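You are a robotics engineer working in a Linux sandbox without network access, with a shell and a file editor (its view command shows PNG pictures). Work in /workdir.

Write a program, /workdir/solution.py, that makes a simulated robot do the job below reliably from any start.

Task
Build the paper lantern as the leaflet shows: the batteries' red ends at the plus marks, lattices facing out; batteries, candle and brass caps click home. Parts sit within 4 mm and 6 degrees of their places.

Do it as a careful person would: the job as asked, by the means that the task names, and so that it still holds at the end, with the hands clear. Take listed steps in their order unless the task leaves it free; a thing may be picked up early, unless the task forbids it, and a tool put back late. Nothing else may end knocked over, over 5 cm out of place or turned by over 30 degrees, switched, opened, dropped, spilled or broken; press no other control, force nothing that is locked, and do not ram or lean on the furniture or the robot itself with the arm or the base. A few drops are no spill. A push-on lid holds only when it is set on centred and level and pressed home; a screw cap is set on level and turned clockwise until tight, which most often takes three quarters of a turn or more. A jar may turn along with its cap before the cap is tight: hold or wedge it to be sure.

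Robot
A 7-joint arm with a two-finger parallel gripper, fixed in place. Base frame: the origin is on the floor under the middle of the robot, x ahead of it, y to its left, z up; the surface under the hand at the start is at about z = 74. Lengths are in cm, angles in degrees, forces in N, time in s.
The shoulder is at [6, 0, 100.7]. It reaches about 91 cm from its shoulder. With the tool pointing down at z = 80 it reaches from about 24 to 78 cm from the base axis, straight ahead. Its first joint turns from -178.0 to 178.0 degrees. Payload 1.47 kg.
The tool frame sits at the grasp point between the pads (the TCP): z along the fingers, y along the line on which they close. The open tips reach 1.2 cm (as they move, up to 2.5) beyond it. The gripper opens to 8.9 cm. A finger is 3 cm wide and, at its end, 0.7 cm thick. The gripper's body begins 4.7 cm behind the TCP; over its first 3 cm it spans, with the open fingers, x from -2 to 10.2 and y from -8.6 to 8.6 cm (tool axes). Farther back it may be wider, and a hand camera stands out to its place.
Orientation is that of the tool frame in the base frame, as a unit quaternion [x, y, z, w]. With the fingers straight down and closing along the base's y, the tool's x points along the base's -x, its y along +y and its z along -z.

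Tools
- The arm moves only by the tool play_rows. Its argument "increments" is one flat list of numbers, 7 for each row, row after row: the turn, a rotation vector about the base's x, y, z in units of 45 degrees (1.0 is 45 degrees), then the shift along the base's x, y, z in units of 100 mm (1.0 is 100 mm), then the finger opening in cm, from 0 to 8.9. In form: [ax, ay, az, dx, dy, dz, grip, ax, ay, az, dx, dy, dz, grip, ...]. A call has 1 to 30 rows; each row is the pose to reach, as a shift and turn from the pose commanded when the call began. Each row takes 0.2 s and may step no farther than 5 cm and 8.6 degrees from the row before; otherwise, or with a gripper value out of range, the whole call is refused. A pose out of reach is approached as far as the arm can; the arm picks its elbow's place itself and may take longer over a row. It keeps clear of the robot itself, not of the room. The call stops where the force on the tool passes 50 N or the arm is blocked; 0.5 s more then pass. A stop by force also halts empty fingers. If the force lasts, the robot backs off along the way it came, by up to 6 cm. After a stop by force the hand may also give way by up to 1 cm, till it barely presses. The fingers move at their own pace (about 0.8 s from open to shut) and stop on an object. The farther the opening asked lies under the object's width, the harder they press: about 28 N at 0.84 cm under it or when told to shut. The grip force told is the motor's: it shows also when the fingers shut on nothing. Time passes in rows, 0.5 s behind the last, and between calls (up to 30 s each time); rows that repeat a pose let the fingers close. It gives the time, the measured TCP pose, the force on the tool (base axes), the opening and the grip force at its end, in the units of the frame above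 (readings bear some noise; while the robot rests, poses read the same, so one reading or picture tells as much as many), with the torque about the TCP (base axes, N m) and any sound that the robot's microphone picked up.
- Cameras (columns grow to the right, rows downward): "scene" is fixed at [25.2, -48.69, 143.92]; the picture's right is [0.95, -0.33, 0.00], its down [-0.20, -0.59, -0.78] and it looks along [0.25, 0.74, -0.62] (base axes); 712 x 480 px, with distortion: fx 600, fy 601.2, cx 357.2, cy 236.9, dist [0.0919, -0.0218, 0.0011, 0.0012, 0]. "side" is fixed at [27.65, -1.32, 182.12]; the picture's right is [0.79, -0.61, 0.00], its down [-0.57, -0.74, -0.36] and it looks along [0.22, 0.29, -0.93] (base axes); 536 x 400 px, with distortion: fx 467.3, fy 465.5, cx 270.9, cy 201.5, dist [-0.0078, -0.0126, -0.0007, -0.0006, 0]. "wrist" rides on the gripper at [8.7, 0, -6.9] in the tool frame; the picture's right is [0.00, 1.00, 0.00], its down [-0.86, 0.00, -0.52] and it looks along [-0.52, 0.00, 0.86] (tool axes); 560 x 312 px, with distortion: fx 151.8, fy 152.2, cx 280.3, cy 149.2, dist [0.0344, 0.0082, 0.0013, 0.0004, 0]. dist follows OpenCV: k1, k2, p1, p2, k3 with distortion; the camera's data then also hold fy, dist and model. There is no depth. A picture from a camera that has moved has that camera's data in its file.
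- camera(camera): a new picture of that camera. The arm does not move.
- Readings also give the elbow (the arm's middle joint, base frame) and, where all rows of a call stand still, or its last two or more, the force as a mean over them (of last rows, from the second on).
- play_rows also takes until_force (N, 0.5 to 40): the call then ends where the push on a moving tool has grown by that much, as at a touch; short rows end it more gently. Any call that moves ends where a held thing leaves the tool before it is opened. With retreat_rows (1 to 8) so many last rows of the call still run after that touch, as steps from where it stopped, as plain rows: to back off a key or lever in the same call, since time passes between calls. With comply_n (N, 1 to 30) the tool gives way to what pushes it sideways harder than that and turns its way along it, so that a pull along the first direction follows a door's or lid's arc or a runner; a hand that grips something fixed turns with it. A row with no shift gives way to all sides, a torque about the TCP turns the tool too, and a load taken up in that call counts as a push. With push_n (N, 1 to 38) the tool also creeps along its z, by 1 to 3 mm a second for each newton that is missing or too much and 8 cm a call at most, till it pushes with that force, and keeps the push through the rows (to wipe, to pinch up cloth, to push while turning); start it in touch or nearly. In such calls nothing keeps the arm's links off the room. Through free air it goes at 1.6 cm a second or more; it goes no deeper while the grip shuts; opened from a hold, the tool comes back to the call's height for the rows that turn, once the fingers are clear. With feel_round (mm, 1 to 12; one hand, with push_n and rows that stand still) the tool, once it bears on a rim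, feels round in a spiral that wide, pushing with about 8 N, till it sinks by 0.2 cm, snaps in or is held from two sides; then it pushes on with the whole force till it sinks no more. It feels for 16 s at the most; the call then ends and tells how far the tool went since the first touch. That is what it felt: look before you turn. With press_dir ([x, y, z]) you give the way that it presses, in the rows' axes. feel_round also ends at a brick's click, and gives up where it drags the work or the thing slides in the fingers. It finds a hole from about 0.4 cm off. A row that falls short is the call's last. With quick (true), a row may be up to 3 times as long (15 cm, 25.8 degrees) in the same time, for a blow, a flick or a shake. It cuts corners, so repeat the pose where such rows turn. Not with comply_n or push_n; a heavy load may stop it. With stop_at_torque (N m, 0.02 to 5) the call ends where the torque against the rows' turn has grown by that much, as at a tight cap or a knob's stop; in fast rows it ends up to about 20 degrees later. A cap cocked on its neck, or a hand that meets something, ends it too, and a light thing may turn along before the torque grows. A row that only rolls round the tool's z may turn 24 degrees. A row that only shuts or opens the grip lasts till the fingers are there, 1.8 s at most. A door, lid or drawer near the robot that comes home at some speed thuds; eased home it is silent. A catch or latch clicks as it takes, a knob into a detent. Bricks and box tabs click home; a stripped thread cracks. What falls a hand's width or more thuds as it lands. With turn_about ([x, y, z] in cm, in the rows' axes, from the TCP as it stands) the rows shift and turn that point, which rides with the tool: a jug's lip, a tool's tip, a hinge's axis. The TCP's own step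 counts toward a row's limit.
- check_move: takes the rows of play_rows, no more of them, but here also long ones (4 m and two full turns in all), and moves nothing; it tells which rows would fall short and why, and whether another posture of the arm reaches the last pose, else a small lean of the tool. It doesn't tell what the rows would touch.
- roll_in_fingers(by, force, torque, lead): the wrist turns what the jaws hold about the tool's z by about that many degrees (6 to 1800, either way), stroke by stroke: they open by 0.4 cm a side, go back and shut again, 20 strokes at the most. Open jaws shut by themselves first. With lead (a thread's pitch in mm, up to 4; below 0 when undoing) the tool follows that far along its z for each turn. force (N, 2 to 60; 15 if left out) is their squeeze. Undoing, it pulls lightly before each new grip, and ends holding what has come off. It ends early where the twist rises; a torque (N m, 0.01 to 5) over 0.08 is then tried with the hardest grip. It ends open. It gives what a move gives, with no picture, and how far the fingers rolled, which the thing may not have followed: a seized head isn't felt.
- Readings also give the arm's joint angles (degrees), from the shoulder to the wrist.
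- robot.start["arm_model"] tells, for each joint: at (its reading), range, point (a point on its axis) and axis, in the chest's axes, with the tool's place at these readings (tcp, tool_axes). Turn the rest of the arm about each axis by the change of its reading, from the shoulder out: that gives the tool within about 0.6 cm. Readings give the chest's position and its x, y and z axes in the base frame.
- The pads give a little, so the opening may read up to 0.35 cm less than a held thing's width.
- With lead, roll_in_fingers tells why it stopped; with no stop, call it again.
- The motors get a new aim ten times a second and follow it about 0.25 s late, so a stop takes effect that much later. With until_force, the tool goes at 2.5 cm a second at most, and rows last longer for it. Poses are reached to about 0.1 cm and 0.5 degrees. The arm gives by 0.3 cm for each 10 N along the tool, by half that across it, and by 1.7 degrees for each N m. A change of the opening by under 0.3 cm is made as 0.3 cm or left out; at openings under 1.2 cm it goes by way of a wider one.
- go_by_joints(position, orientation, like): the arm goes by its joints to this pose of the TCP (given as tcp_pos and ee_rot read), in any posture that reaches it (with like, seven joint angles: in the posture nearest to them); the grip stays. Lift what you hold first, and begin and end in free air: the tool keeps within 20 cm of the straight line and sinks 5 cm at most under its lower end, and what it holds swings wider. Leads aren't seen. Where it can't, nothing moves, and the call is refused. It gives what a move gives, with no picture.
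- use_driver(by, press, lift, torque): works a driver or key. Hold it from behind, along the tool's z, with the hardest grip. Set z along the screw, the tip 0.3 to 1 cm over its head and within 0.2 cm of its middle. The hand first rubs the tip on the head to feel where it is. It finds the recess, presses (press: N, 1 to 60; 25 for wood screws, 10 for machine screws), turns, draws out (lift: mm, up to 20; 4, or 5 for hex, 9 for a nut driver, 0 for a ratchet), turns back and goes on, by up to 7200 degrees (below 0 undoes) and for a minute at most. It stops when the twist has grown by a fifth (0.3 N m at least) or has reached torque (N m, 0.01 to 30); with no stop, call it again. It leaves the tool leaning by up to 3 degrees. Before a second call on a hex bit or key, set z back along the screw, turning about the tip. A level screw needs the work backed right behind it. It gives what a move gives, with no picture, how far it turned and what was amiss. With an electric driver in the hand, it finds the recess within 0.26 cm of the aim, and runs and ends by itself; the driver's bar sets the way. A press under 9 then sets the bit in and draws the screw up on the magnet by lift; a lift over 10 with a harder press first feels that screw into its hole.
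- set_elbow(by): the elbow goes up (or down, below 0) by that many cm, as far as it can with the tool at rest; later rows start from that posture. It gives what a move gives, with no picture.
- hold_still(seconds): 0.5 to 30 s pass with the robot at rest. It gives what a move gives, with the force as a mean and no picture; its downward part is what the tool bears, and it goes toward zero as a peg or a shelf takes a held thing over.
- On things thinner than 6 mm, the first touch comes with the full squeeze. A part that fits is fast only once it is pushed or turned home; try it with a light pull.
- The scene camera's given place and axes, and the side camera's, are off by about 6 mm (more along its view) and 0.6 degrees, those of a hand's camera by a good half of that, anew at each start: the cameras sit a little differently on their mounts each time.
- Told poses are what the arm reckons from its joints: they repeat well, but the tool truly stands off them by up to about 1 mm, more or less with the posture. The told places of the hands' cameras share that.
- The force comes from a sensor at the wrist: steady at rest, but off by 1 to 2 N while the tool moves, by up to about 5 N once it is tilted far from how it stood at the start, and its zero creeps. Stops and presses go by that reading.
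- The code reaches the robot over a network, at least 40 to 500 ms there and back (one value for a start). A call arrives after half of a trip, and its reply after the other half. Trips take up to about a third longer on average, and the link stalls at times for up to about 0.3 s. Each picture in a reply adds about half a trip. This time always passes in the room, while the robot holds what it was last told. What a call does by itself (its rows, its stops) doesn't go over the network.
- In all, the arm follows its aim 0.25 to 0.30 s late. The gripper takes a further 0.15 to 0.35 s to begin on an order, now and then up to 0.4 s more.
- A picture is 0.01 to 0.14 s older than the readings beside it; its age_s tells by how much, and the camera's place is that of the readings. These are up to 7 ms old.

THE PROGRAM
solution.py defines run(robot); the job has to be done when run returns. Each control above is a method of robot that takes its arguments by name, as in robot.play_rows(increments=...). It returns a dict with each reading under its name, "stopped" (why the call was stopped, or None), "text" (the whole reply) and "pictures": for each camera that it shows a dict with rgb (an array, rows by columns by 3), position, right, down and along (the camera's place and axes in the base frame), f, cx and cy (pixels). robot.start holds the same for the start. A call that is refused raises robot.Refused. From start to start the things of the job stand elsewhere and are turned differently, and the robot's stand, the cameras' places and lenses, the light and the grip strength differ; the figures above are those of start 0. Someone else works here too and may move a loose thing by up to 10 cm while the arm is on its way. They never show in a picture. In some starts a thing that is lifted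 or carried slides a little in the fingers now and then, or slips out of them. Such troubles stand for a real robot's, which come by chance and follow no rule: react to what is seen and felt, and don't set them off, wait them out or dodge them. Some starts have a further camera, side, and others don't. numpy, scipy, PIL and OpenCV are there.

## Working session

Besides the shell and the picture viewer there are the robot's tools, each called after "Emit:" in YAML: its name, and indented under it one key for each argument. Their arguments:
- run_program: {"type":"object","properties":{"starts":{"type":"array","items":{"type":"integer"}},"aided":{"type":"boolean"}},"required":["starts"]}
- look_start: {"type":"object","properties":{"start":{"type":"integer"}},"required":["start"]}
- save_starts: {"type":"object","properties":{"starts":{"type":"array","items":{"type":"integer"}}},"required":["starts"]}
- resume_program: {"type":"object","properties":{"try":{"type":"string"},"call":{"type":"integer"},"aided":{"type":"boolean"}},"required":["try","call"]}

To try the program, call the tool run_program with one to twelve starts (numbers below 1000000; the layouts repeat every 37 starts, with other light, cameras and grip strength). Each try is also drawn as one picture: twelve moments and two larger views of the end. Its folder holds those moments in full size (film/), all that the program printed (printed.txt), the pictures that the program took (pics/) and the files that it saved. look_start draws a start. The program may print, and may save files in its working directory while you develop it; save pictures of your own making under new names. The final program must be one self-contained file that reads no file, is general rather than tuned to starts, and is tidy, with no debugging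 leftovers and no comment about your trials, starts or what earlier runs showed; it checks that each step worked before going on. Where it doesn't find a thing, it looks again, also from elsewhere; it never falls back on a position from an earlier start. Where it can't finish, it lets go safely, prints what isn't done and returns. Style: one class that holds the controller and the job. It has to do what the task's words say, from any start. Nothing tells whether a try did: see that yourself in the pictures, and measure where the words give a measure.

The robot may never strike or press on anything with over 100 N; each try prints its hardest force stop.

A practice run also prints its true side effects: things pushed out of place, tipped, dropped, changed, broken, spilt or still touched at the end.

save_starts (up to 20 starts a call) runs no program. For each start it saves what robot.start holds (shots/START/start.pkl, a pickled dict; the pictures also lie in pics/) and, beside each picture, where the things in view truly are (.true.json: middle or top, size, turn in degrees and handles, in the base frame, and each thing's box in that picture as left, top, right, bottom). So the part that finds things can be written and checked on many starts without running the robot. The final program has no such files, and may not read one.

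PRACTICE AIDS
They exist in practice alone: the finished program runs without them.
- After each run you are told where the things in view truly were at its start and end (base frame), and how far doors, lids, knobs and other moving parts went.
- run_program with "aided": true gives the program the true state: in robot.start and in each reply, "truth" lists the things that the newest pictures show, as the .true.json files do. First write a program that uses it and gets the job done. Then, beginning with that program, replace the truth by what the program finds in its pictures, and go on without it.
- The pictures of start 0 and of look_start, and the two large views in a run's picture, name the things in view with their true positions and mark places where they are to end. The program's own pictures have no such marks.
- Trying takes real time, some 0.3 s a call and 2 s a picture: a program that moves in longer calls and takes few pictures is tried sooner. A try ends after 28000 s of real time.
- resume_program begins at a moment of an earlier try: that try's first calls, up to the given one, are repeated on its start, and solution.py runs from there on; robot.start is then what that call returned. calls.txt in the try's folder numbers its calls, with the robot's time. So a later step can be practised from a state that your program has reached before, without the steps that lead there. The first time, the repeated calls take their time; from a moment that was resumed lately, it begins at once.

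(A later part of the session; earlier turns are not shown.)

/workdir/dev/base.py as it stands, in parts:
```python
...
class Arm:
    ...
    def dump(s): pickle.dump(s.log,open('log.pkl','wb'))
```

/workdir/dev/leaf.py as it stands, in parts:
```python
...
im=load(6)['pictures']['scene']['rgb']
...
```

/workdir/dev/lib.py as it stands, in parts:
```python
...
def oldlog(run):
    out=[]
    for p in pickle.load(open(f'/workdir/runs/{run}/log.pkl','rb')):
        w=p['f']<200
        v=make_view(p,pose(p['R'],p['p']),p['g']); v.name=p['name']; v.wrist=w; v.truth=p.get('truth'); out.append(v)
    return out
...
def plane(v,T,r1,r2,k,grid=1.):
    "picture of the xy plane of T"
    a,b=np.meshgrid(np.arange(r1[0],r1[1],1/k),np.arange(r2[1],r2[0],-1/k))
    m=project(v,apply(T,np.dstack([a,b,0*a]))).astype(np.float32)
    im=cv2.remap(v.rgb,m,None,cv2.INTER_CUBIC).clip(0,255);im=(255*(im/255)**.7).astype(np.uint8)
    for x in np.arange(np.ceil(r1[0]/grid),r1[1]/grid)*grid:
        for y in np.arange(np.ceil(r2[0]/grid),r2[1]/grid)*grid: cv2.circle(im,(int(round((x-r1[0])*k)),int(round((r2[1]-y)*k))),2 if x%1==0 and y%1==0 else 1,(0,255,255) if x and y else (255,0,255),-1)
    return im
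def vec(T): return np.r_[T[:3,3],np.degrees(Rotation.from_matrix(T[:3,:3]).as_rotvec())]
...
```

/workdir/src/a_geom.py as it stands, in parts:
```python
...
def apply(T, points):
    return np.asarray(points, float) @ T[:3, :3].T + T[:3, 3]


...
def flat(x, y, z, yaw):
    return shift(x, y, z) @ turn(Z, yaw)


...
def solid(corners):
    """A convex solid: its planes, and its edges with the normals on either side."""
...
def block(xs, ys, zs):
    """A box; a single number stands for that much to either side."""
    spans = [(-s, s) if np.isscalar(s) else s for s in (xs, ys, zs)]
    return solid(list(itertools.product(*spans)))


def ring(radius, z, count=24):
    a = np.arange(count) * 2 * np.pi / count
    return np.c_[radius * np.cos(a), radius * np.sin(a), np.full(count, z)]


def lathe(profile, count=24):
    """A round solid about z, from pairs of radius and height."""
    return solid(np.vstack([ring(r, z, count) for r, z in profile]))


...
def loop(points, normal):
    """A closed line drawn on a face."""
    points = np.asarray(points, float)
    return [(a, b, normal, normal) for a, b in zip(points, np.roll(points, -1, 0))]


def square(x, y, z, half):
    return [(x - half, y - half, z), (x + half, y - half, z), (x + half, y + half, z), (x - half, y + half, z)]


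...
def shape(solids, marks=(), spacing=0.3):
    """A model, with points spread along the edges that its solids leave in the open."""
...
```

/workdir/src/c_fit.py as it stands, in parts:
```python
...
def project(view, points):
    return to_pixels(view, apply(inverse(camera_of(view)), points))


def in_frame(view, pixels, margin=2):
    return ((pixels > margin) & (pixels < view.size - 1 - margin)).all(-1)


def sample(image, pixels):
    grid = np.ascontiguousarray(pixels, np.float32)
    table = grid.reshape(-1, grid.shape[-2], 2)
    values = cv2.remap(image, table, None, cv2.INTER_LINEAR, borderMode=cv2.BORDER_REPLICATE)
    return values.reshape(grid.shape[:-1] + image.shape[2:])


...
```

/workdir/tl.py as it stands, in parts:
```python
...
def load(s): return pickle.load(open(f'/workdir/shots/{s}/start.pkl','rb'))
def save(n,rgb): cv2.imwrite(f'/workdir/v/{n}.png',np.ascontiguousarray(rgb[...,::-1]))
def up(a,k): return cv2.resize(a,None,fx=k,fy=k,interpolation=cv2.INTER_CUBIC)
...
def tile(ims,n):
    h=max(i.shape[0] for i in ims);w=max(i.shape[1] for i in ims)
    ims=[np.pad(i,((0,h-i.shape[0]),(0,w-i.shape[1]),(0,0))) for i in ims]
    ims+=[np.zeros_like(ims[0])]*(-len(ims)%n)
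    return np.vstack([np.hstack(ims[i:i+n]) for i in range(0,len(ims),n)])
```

View /workdir/v/t1.png

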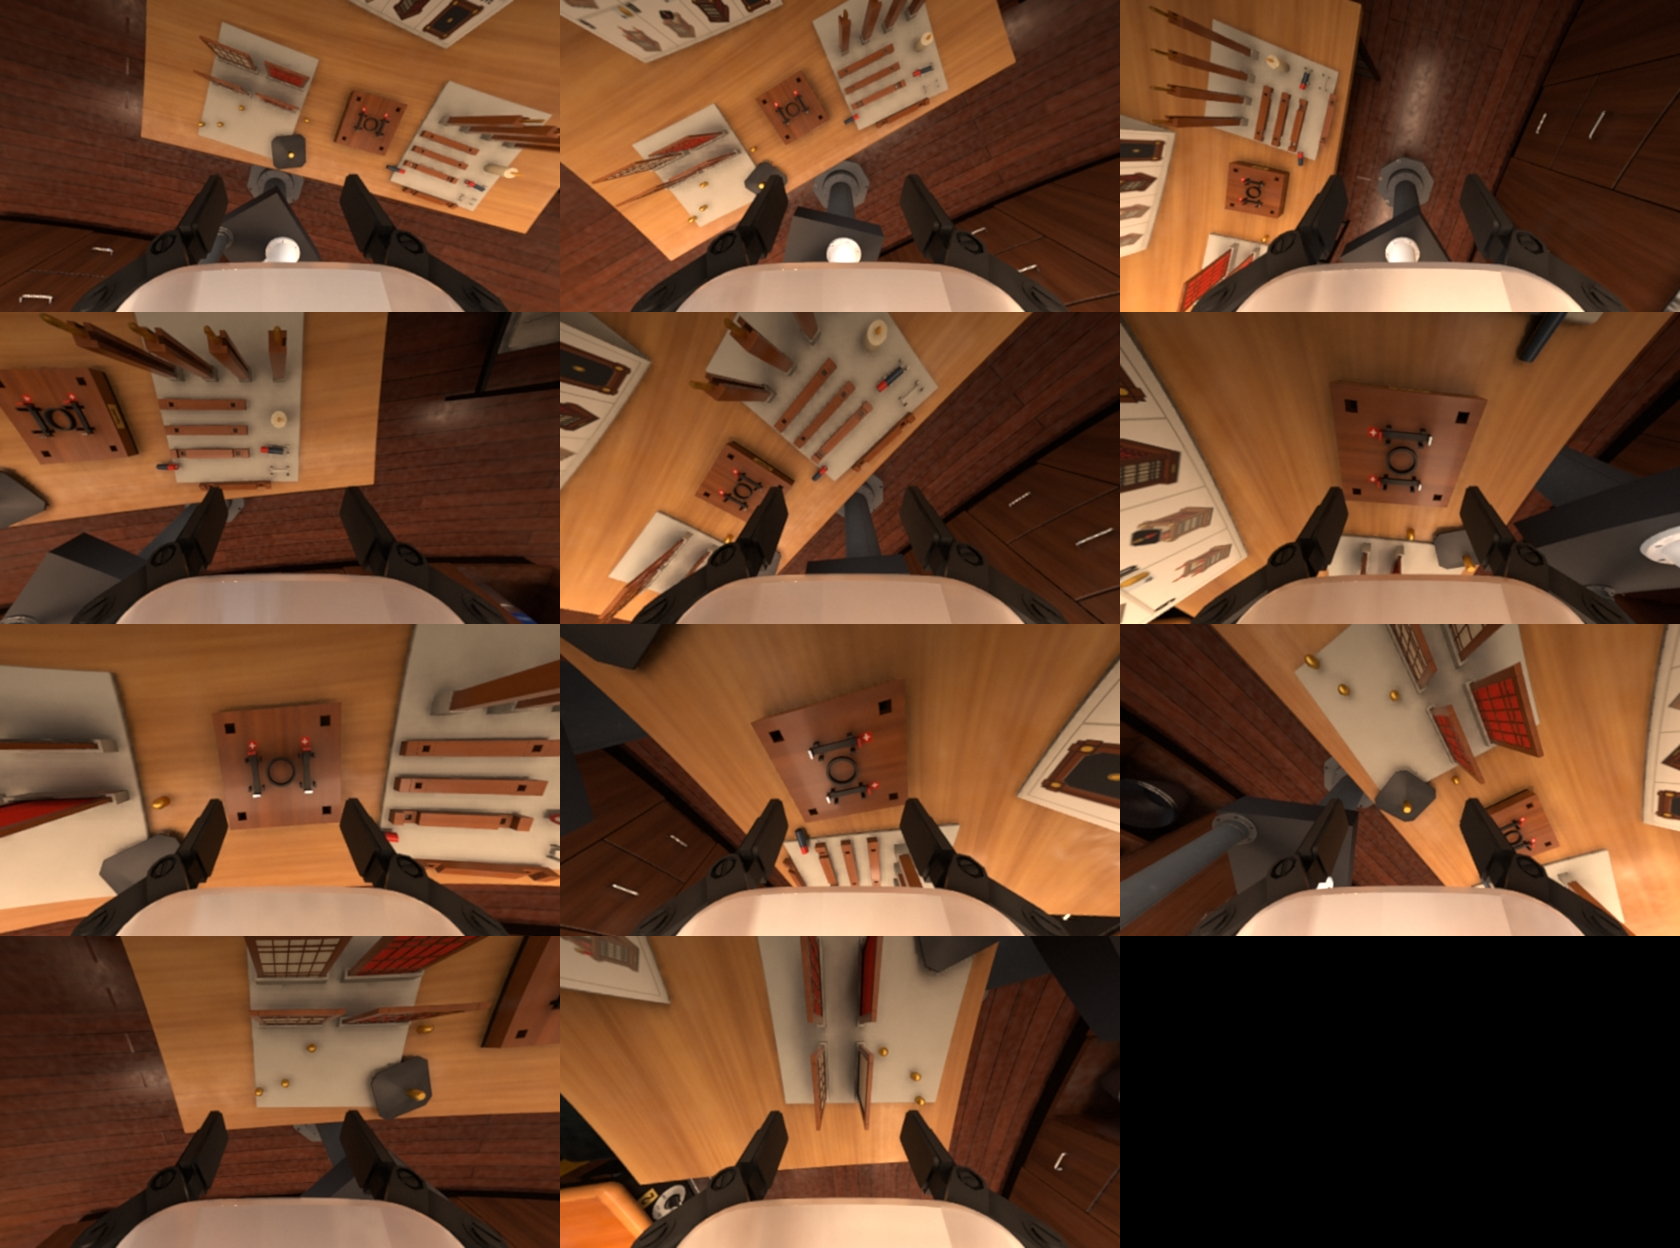

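View /workdir/start0/pics/000_scene.png

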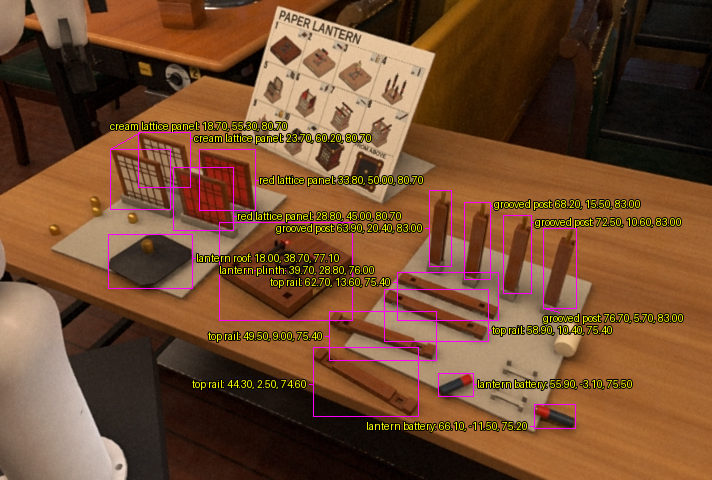

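```bash
cd /workdir; cat > dev/t2.py <<'E'
exec(open('/workdir/dev/lib.py').read())
ims=[]
for s in (3,7,8,11,15,17,19,22,26,29,31,33):
    vs=oldlog(f'007_start{s}')
    ims.append(vs[1].rgb.astype(np.uint8)[:260])
save('t1',tile(ims,3))
ims=[]
for s in (3,7,8,11,15,17,19,22,26,29,31,33):
    ims.append(cv2.resize(load(s)['pictures']['scene']['rgb'],None,fx=.6,fy=.6,interpolation=cv2.INTER_AREA))
save('t2',tile(ims,4))
E
python dev/t2.py
```

```text
(no output)
```

View /workdir/v/t1.png

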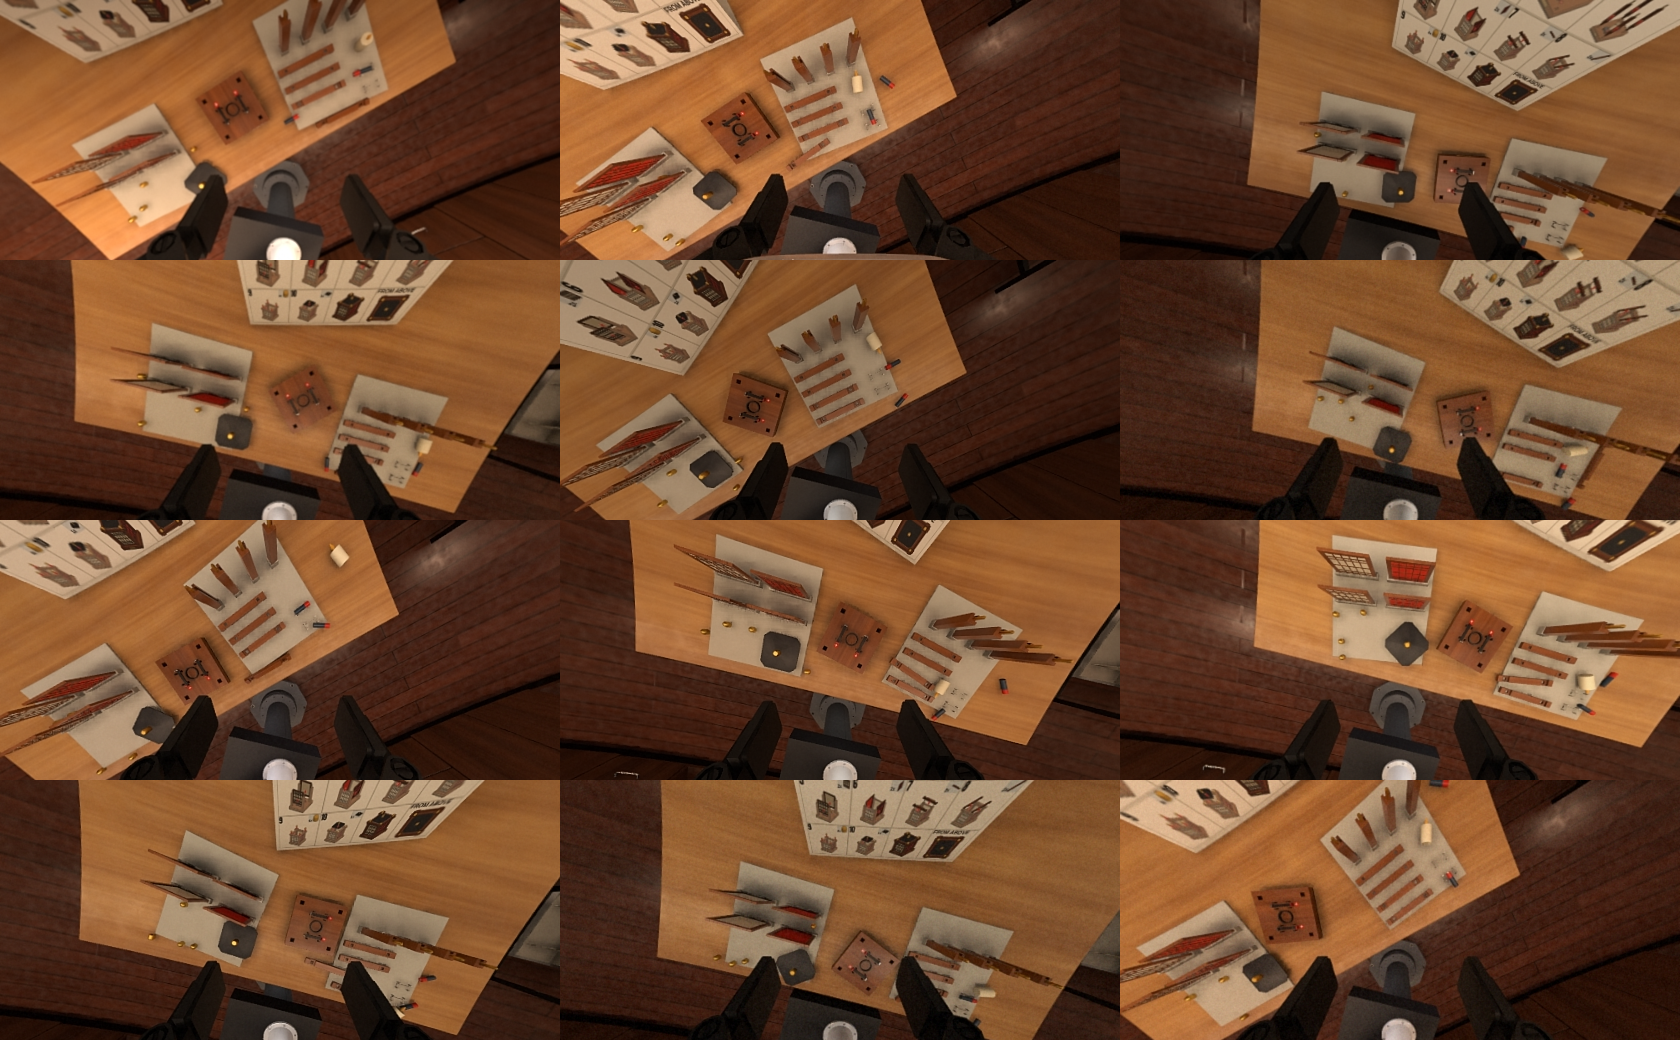

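View /workdir/v/t2.png

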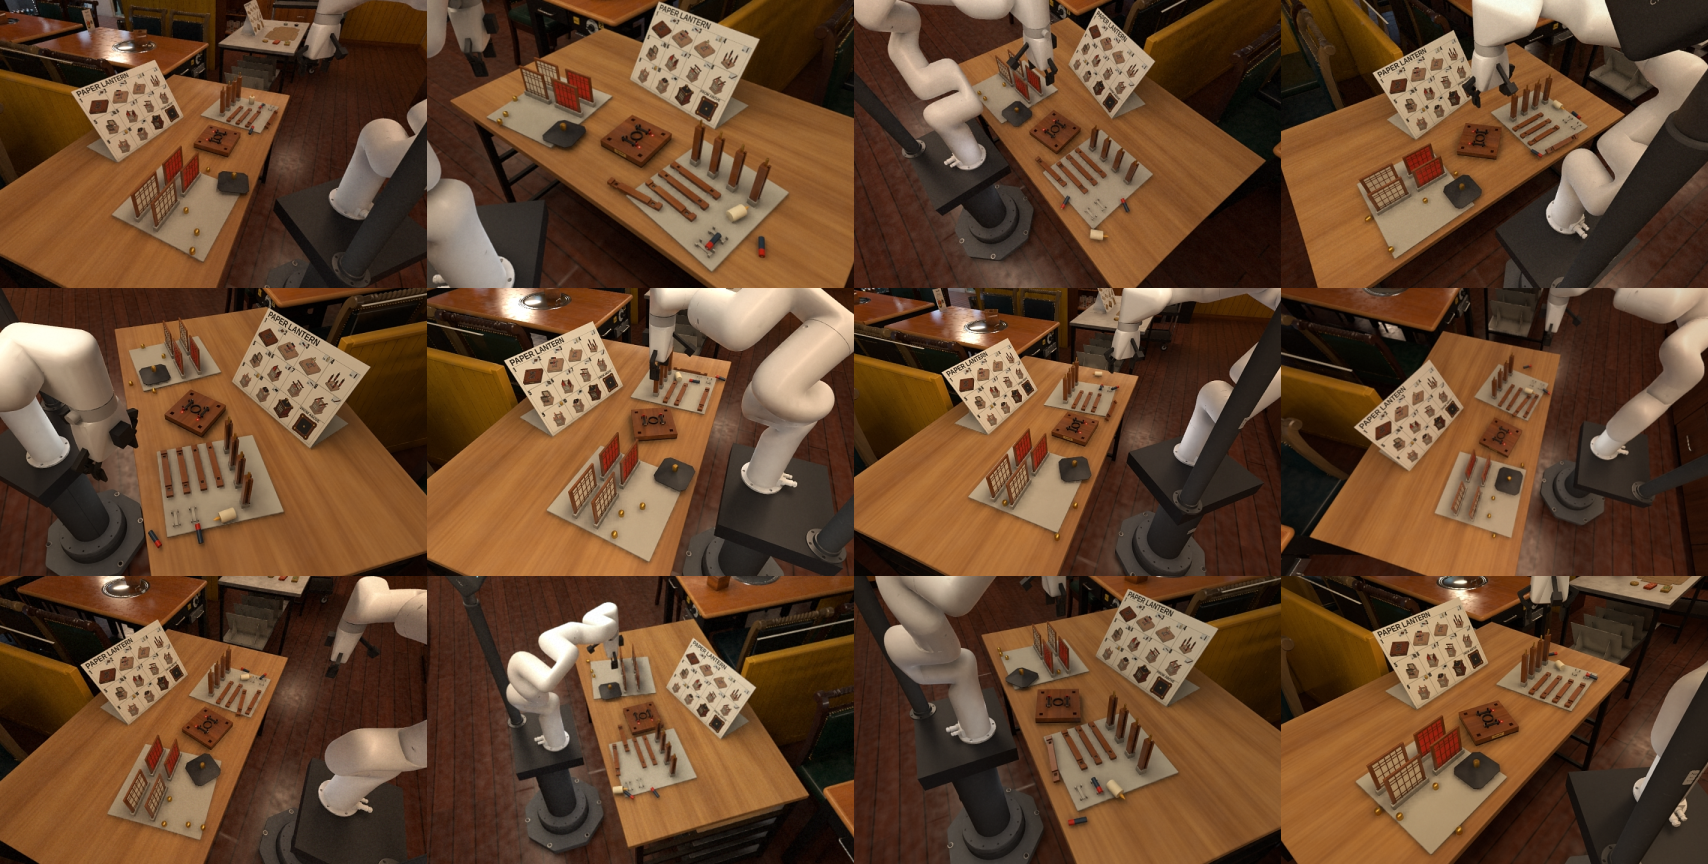

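```bash
cd /workdir; cat >> src/b_model.py <<'E'


# ---------------------------------------------------------------- the parts

TABLE = 74.0
MAT_TOP = TABLE + 0.8
CORNERS = [(6, 6), (-6, 6), (-6, -6), (6, -6)]


def plinth_shape():
    """The origin lies in the top face; the plus marks are towards +x."""
    solids = [block(8, 8, (-2.8, 0))]
    marks = [edge for x, y in CORNERS for edge in loop(square(x, y, 0, 0.625), Z)]
    for y in (-3.4, 3.4):
        solids.append(block(2.6, (y - 0.4, y + 0.4), (0, 0.4)))
        solids += [block(sorted((side * 2.62, side * 2.9)), (y - 0.5, y + 0.5), (0, 1.15)) for side in (-1, 1)]
        solids += [block((x - 0.28, x + 0.28), sorted((y + side * 0.75, y + side * 1.01)), (0, 1.15))
                   for x in (-1.9, 1.9) for side in (-1, 1)]
    solids.append(lathe([(2.0, 0), (2.0, 0.7)]))
    return shape(solids, marks + loop(ring(1.6, 0.7), Z))


def post_shape():
    """The origin lies in the shoulder; the grooves face +x and +y."""
    body, rim, floor = (0, 12), 0.375, 0.5
    tenon = solid(square(0, 0, 0, 0.58) + square(0, 0, -1.7, 0.58) + square(0, 0, -1.85, 0.43))
    return shape([block((-1, floor), (-1, floor), body), block((floor, 1), (-1, -rim), body),
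                  block((-1, -rim), (floor, 1), body), block((rim, 1), (rim, 1), body),
                  lathe([(0.35, 12), (0.35, 13.9), (0.2, 14.4)], 12), tenon])


def panel_shape():
    """The origin lies in the lower edge; the lattice faces -y."""
    window = [(-4.45, 1), (4.45, 1), (4.45, 10.8), (-4.45, 10.8)]
    return shape([block(5.45, 0.3, (0, 11.8))],
                 [edge for side in (-1, 1) for edge in loop([(x, side * 0.3, z) for x, z in window], side * Y)])


def rail_shape():
    """The origin is the middle; the notches face +z."""
    solids = [block(8.4, 1, (-0.6, 0)), block(4.95, 1, (0, 0.6)),
              block((-8.4, -7.05), 1, (0, 0.6)), block((7.05, 8.4), 1, (0, 0.6))]
    return shape(solids, [edge for x in (-6, 6) for z, normal in ((0, Z), (-0.6, -Z))
                          for edge in loop(square(x, 0, z, 0.43), normal)])


def roof_shape():
    """The origin lies in the plug's lower face."""
    def outline(half, cut, z):
        return [(a * p, b * q, z) for p, q in ((half, cut), (cut, half)) for a in (-1, 1) for b in (-1, 1)]
    return shape([solid(square(0, 0, 0, 4.7) + square(0, 0, 0.2, 4.9) + square(0, 0, 0.6, 4.9)),
                  solid(outline(5.6, 4.0, 0.6) + outline(5.6, 4.0, 0.9) + square(0, 0, 2.2, 0.9)),
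                  lathe([(0.88, 2.2), (0.88, 4.2), (0.5, 4.6)], 16)])


PLINTH, POST, PANEL, RAIL, ROOF = plinth_shape(), post_shape(), panel_shape(), rail_shape(), roof_shape()
BATTERY = shape([lathe([(0.7, -2.5), (0.7, 2.4)], 20)], spacing=0.2)
CANDLE = shape([lathe([(1.5, 0), (1.5, 4.25)]), lathe([(0.3, 4.25), (0.44, 4.9), (0.3, 5.7), (0.1, 6.2)], 10)])
CAP = shape([lathe([(0.82, 0), (0.82, 1.2), (0.65, 1.55), (0.3, 1.8)], 20)], spacing=0.15)
E
cat > dev/t3.py <<'E'
exec(open('/workdir/dev/lib.py').read())
ims=[]
for s in (3,26,22):
    vs=oldlog(f'007_start{s}'); tr=vs[0].truth
    def tp(k): return [t for t in tr if k in t['name']]
    t=tp('plinth')[-1]; T=flat(*t['centre'][:2],76.8,t['yaw'])
    pv=[v for v in vs if v.name=='plinth']
    r=fit(PLINTH,T,pv,[.5,.5,.02,.1,.1,3],camera_spread=[.4,.4,.6,.5,.5,.5],reaches=(8,6,4,3,2,1.5,1.5))
    for v in vs: v.fix=pv[0].fix
    print(s,vec(r.pose),r.score,vec(pv[0].fix))
    for k,idx,r1,r2 in (('post',3,(-18,18),(-32,8)),('panel',9,(-18,18),(-28,12))):
        c=np.mean([t['centre'] for t in tp(k)],0); F=flat(c[0],c[1],74.8,tp(k)[0]['yaw'])
        ims.append(plane(vs[idx],F,r1,r2,14,2.))
save('t1',tile(ims,3))
E
python dev/t3.py
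```

```text
3 [52.91 27.81 76.79  0.01  0.01 44.92] 0.571805731756946 [-0.23  0.23 -0.35 -0.25  0.03 -0.11]
26 [ 60.24  -9.04  76.8    0.06   0.02 -13.01] 0.7113154506868509 [ 0.25 -0.1  -0.12 -0.15  0.26 -0.19]
22 [ 55.18   9.16  76.8    0.     0.02 167.52] 0.7422709688823913 [ 0.07 -0.09 -0.04  0.04  0.38  0.3 ]
```

View /workdir/v/t1.png

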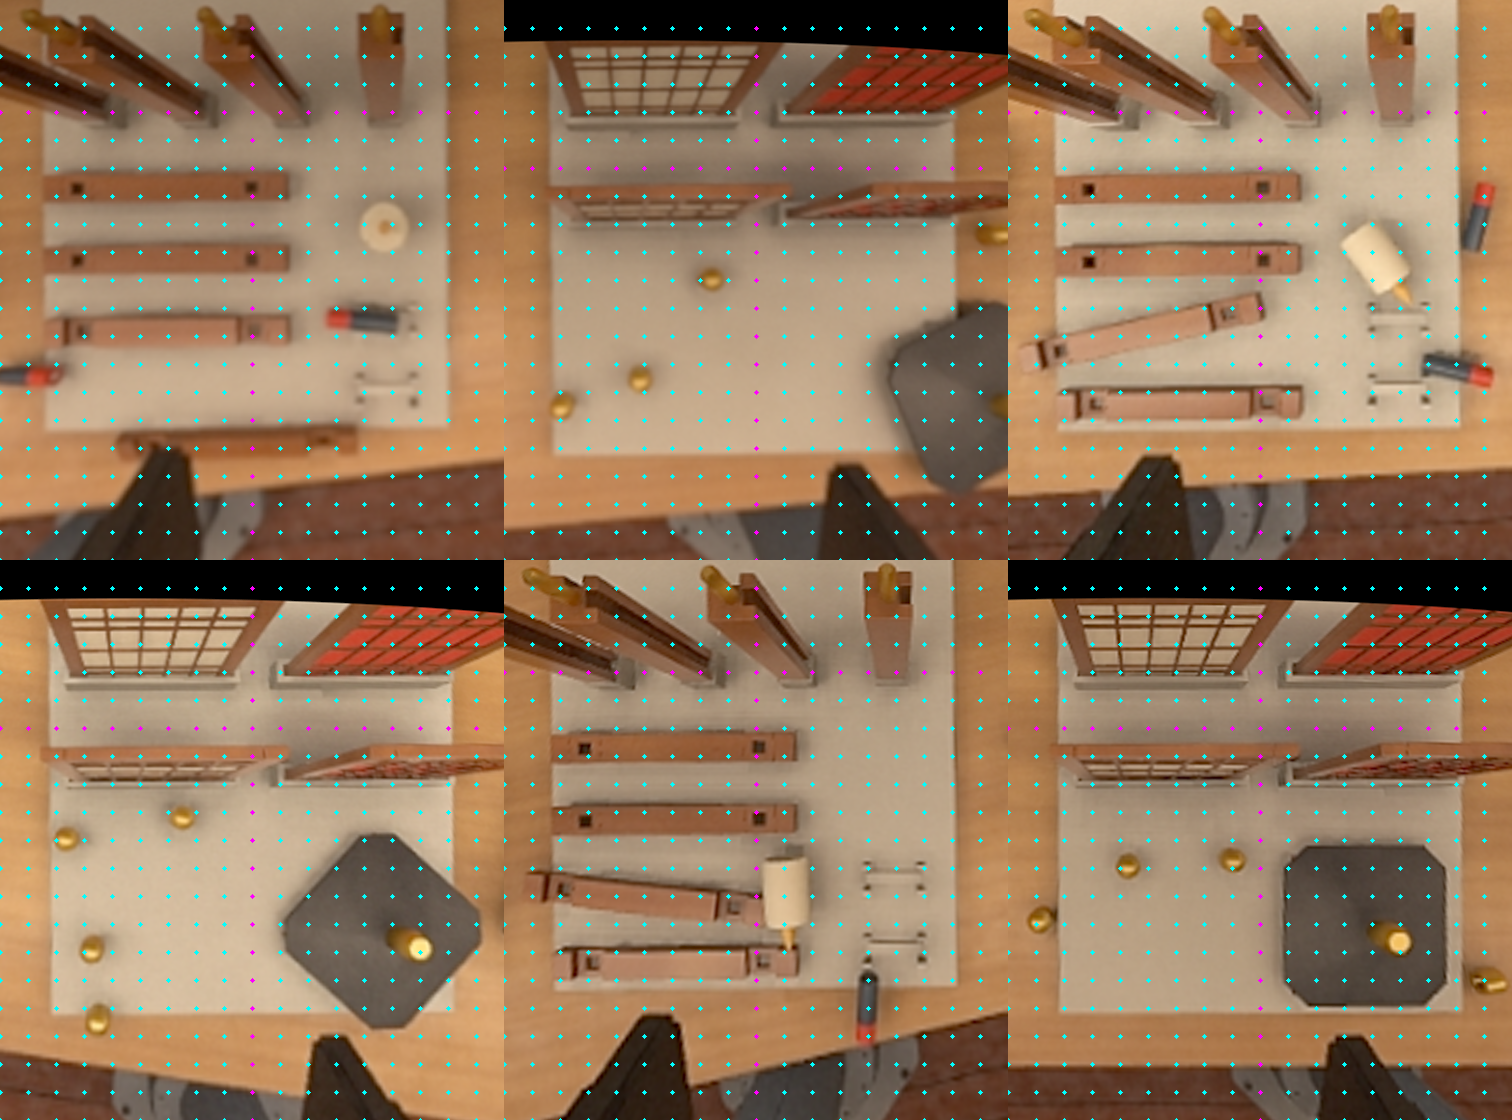

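```bash
cd /workdir; cat dev/m2.py; cat > dev/t4.py <<'E'
exec(open('/workdir/dev/lib.py').read())
import pickle
S=(3,7,8,11,15,17,19,22,26,29,31,33); cal={}
for s in S:
    vs=oldlog(f'007_start{s}'); tr=vs[0].truth
    def tp(k): return [t for t in tr if k in t['name']]
    t=tp('plinth')[-1]; T=flat(*t['centre'][:2],76.8,t['yaw'])
    pv=[v for v in vs if v.name=='plinth']
    r=fit(PLINTH,T,pv,[.5,.5,.02,.1,.1,3],camera_spread=[.4,.4,.6,.5,.5,.5],reaches=(8,6,4,3,2,1.5,1.5))
    cal[s]=pv[0].fix
    for v in vs: v.fix=pv[0].fix
    out=[]
    for k,y0 in (('post',-22.5),('panel',-20.2)):
        c=np.mean([t['centre'] for t in tp(k)],0); F=flat(c[0],c[1],74.8,tp(k)[0]['yaw'])
        # measure the four mat edges by chroma profile
        a,b=np.meshgrid(np.arange(-20,20,.1),np.arange(-28,18,.1))
        P=apply(F,np.dstack([a,b,0*a])); st=[]
        for v in vs[:3]+vs[3:5]+vs[8:]:
            px=project(v,P); im=sample(v.rgb,px); ch=np.log((im[...,0]+5)/(im[...,2]+5))
            ok=in_frame(v,px)&(px[...,1]<170); st.append(np.where(ok,ch,np.nan))
        import warnings; warnings.simplefilter('ignore')
        M=np.nanmedian(st,0); m=np.nanmedian(M[(abs(a)<12)&(b<-8)&(b>-18)]); t0=np.nanpercentile(M,80); B=M<(m*.55+t0*.45)
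        px=B[(b[:,0]>-19)&(b[:,0]<8)].mean(0)>.3; py=B[:,abs(a[0])<13].mean(1)>.3
        def ext(p,x):
            i=np.flatnonzero(p); return x[i[0]],x[i[-1]]
        out+=[*ext(px,a[0]),*ext(py,b[:,0])]
    print(s,round(r.score,2),vec(cal[s]),np.array(out))
pickle.dump(cal,open('dev/cal7.pkl','wb'))
E
python dev/t4.py
```

```text
exec(open('/workdir/dev/lib.py').read())
V=oldlog('004_start0'); PL,fx=pickle.load(open('dev/cal0.pkl','rb'))
for v in V: v.fix=fx
from scipy.optimize import minimize
def dims(build,T,vs,x0,spread,others=(),names=''):
    x=np.array(x0,float); T=fit(build(*x),T,vs,spread,others,reaches=(8,6,4,3,2,1.5)).pose
    for it in range(3):
        for i in range(len(x)):
            c=[]
            ds=np.array([-.12,-.06,-.03,0,.03,.06,.12])/(1+it*.5)
            for d in ds:
                y=x.copy();y[i]+=d;r=fit(build(*y),T,vs,spread,others,reaches=(1.5,1.5));c.append(r.score)
            c=np.array(c);w=np.exp((c-c.max())/.003);x[i]+=(w*ds).sum()/w.sum()
            r=fit(build(*x),T,vs,spread,others,reaches=(1.5,1.5));T=r.pose
    print(names,x,vec(T),round(r.score,2));return build(*x),T
if __name__=='__main__':
  rail=lambda l,w,h,c,s:shape([block(l,w,(-h,0))],sum([loop(square(x,0,0,s),Z) for x in (-c,c)],[]))
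  m,T=dims(rail,flat(58.9,10.4,76,-49),[V[i] for i in (5,6,8,9,10)],[8.4,1,1.2,6,.45],[.5,.5,.5,.3,.3,1],names='rail l w h c s')
  def post(h,t,r,gw,gd):
    return shape([block((-1,1-gd),(-1,1-gd),(-12,0)),block((1-gd,1),(-1,-gw),(-12,0)),block((-1,-gw),(1-gd,1),(-12,0)),block((gw,1),(gw,1),(-12,0)),lathe([(r,0),(r,h-t),(.17,h)],12)])
  vs=[V[i] for i in (7,8,9,10,11)]
  m2,T2=dims(post,flat(63.9,20.4,88.8,-49),vs,[2.4,.5,.3,.38,.5],[.5,.5,.5,.3,.3,1],names='post')
  m3,T3=dims(post,flat(76.7,5.7,88.8,-49),vs,[2.4,.5,.3,.38,.5],[.5,.5,.5,.3,.3,1],names='post')
  pan=lambda w,t:shape([block(w,t,(-10.5,0))])
  m4,T4=dims(pan,flat(28.8,45,86.6,-45),[V[i] for i in (12,13,14)],[5.45,.3],[.5,.5,.5,.3,.3,1],names='panel')
  save('a',tile([plane(V[8],T2,(-2,2),(-2,2),130,.5),draw(V[11],[(m3,T3)],700),draw(V[7],[(m2,T2)],500),plane(V[14],T4@turn(X,90),(-7,7),(-13,1),40),plane(V[12],T4@turn(X,90),(-7,7),(-13,1),40),plane(V[6],flat(49.5,9,76,136),(-9,0),(-3,3),70,.5)],3))
3 0.57 [-0.23  0.23 -0.35 -0.25  0.03 -0.11] [-15.2  13.9 -22.5  10.3 -14.6  16.6 -28.   12.3]
7 0.69 [-0.02  0.14 -0.78 -0.33  0.11  0.29] [-14.8  14.1 -28.   10.1 -14.5  18.9 -26.4  12.5]
8 0.66 [ 0.04 -0.1   0.38  0.07  0.3  -0.18] [-14.6  14.2 -22.7  10.3 -14.4  19.  -28.   12.4]
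11 0.57 [ 0.06 -0.34  0.16 -0.22  0.27  0.07] [-14.7  14.3 -27.1  10.2 -14.5  18.1 -20.4  12.5]
15 0.7 [-0.22 -0.41 -0.47 -0.25 -0.03 -0.1 ] [-14.6  14.3 -22.7  10.1 -14.4  14.4 -20.4  12.5]
17 0.6 [ 0.08  0.03 -0.06 -0.4  -0.01  0.03] [-14.7  14.2 -22.7  10.4 -14.5  14.8 -27.9  12.4]
19 0.72 [ 0.44  0.23  0.1  -0.16 -0.19  0.11] [-14.7  14.2 -22.7  10.2 -14.4  14.4 -20.5  12.4]
22 0.74 [ 0.07 -0.09 -0.04  0.04  0.38  0.3 ] [-14.7  14.2 -22.7  10.4 -14.4  14.4 -20.4  12.4]
26 0.71 [ 0.25 -0.1  -0.12 -0.15  0.26 -0.19] [-14.8  14.2 -28.   10.4 -14.5  14.4 -27.5  12.4]
29 0.71 [-0.17 -0.13  0.09  0.05  0.06  0.03] [-14.7  14.1 -27.9  10.1 -14.4  15.5 -20.4  12.4]
31 0.67 [ 0.2   0.19 -0.04  0.06  0.01 -0.11] [-14.7  14.2 -22.7  10.3 -14.4  14.6 -20.5  12.4]
33 0.66 [ 0.25  0.31  0.46 -0.1   0.14  0.09] [-14.7  14.2 -22.8  10.  -14.5  16.  -20.5  12.5]
```

```bash
cd /workdir; cat > dev/t5.py <<'E'
exec(open('/workdir/dev/lib.py').read())
ims=[]
for s,i in ((3,9),(17,3),(31,1),(22,9)):
    v=oldlog(f'007_start{s}')[i]
    L=np.log(cv2.GaussianBlur(v.rgb,(0,0),.8)+8); a=L[...,0]-L[...,1]; b=L[...,1]-L[...,2]; l=L.mean(2)
    m=(v.rgb[:200].mean(2)>60)
    H,ea,eb=np.histogram2d(a[:200][m],b[:200][m],bins=[np.arange(0,1,.02)]*2)
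    H=cv2.GaussianBlur(H,(0,0),1); i,j=np.unravel_index(H.argmax(),H.shape); print(s,ea[i],eb[j])
    g=lambda x,lo,hi:cv2.applyColorMap(np.clip((x-lo)/(hi-lo)*255,0,255).astype(np.uint8),cv2.COLORMAP_TURBO)[...,::-1]
    ims+=[v.rgb.astype(np.uint8)[:230],g(a,0,.8)[:230],g(b,0,1.)[:230]]
save('t1',tile(ims,3))
E
python dev/t5.py
```

```text
3 0.2 0.24
17 0.16 0.24
31 0.4 0.56
22 0.44 0.58
```

View /workdir/v/t1.png

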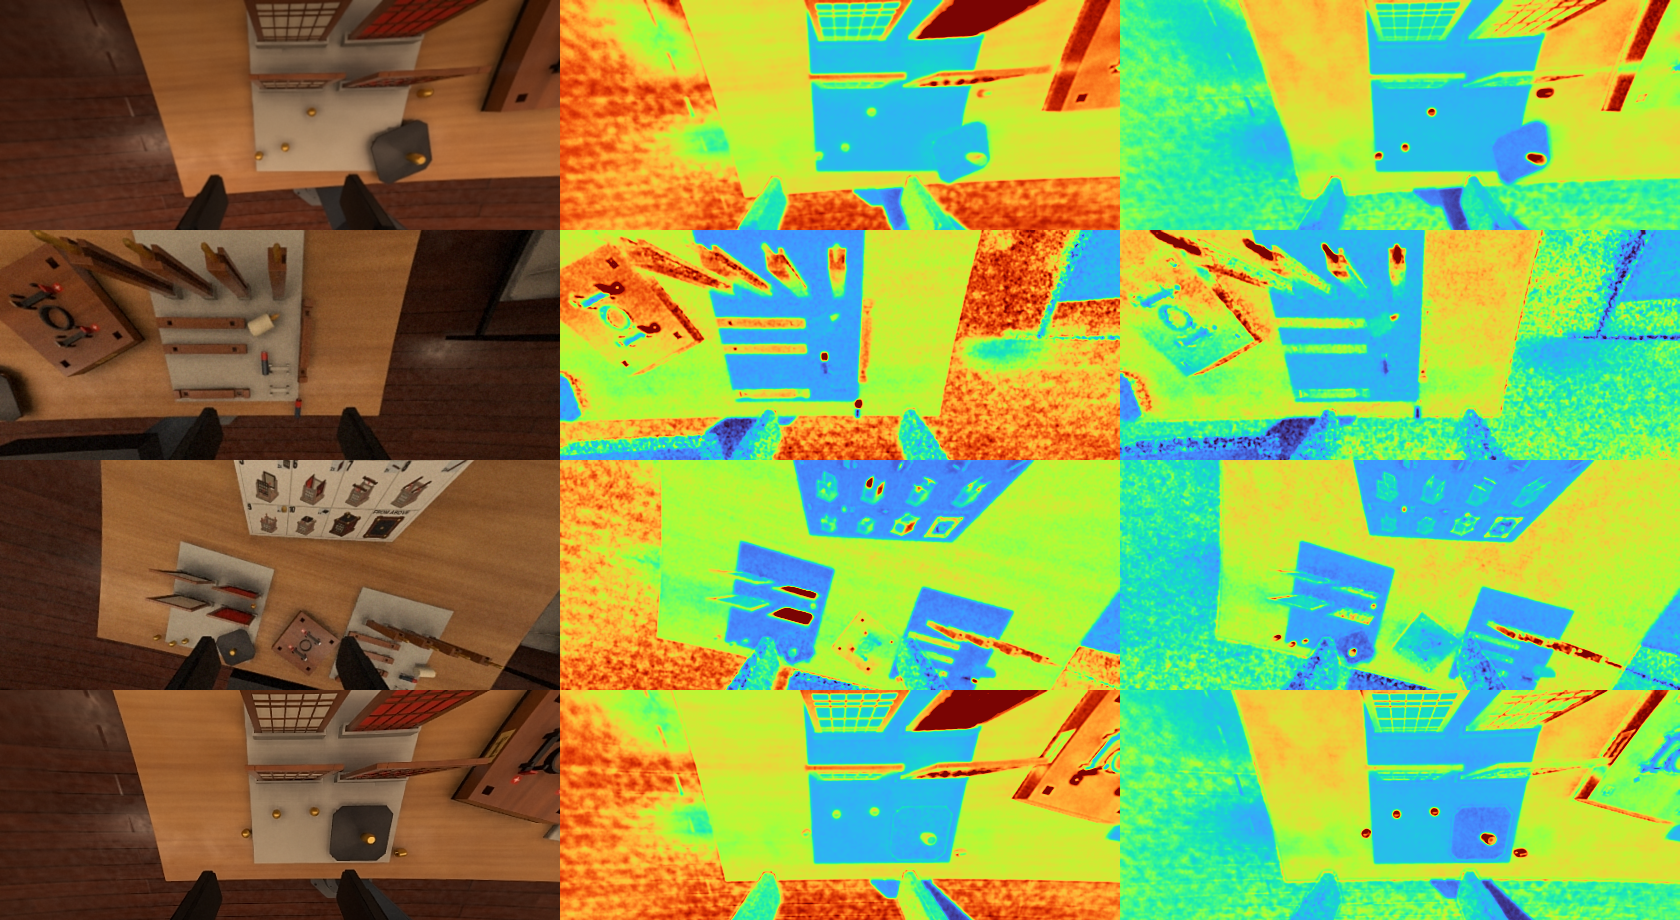

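```bash
cd /workdir; cat dev/leaf.py | head -12; cat > dev/t6.py <<'E'
exec(open('/workdir/dev/lib.py').read())
cal=pickle.load(open('dev/cal7.pkl','rb'))
ims=[]
for s in (7,17):
    d=load(s)['pictures']['scene']; im=d['rgb']; 
    v=oldlog(f'007_start{s}')[1 if s==17 else 0]
    ims+=[up(im[0:260,320:620] if s==7 else im[40:300,80:380],2),up(v.rgb.astype(np.uint8)[:260,130:560] if s==17 else v.rgb.astype(np.uint8)[:260,130:560],2)]
save('t1',tile(ims,2))
E
python dev/t6.py
```

```text
import sys; sys.path.insert(0,'/workdir')
from tl import *
im=load(6)['pictures']['scene']['rgb']
src=np.float32([[478,19],[651,153],[533,274],[408,147]]);W,H=1000,720
ref=cv2.warpPerspective(im,cv2.getPerspectiveTransform(src,np.float32([[0,0],[W,0],[W,H],[0,H]])),(W,H),flags=cv2.INTER_CUBIC)
S=cv2.SIFT_create()
def feats(a): return S.detectAndCompute(cv2.cvtColor(a,cv2.COLOR_RGB2GRAY),None)
rs=cv2.resize(ref,None,fx=.5,fy=.5,interpolation=cv2.INTER_AREA);k0,d0=feats(rs)
out=[]
for s in range(37):
    a=up(load(s)['pictures']['scene']['rgb'],2);best=None
    for sx,sy in ((1,1),(1.6,1),(1,1.6)):
```

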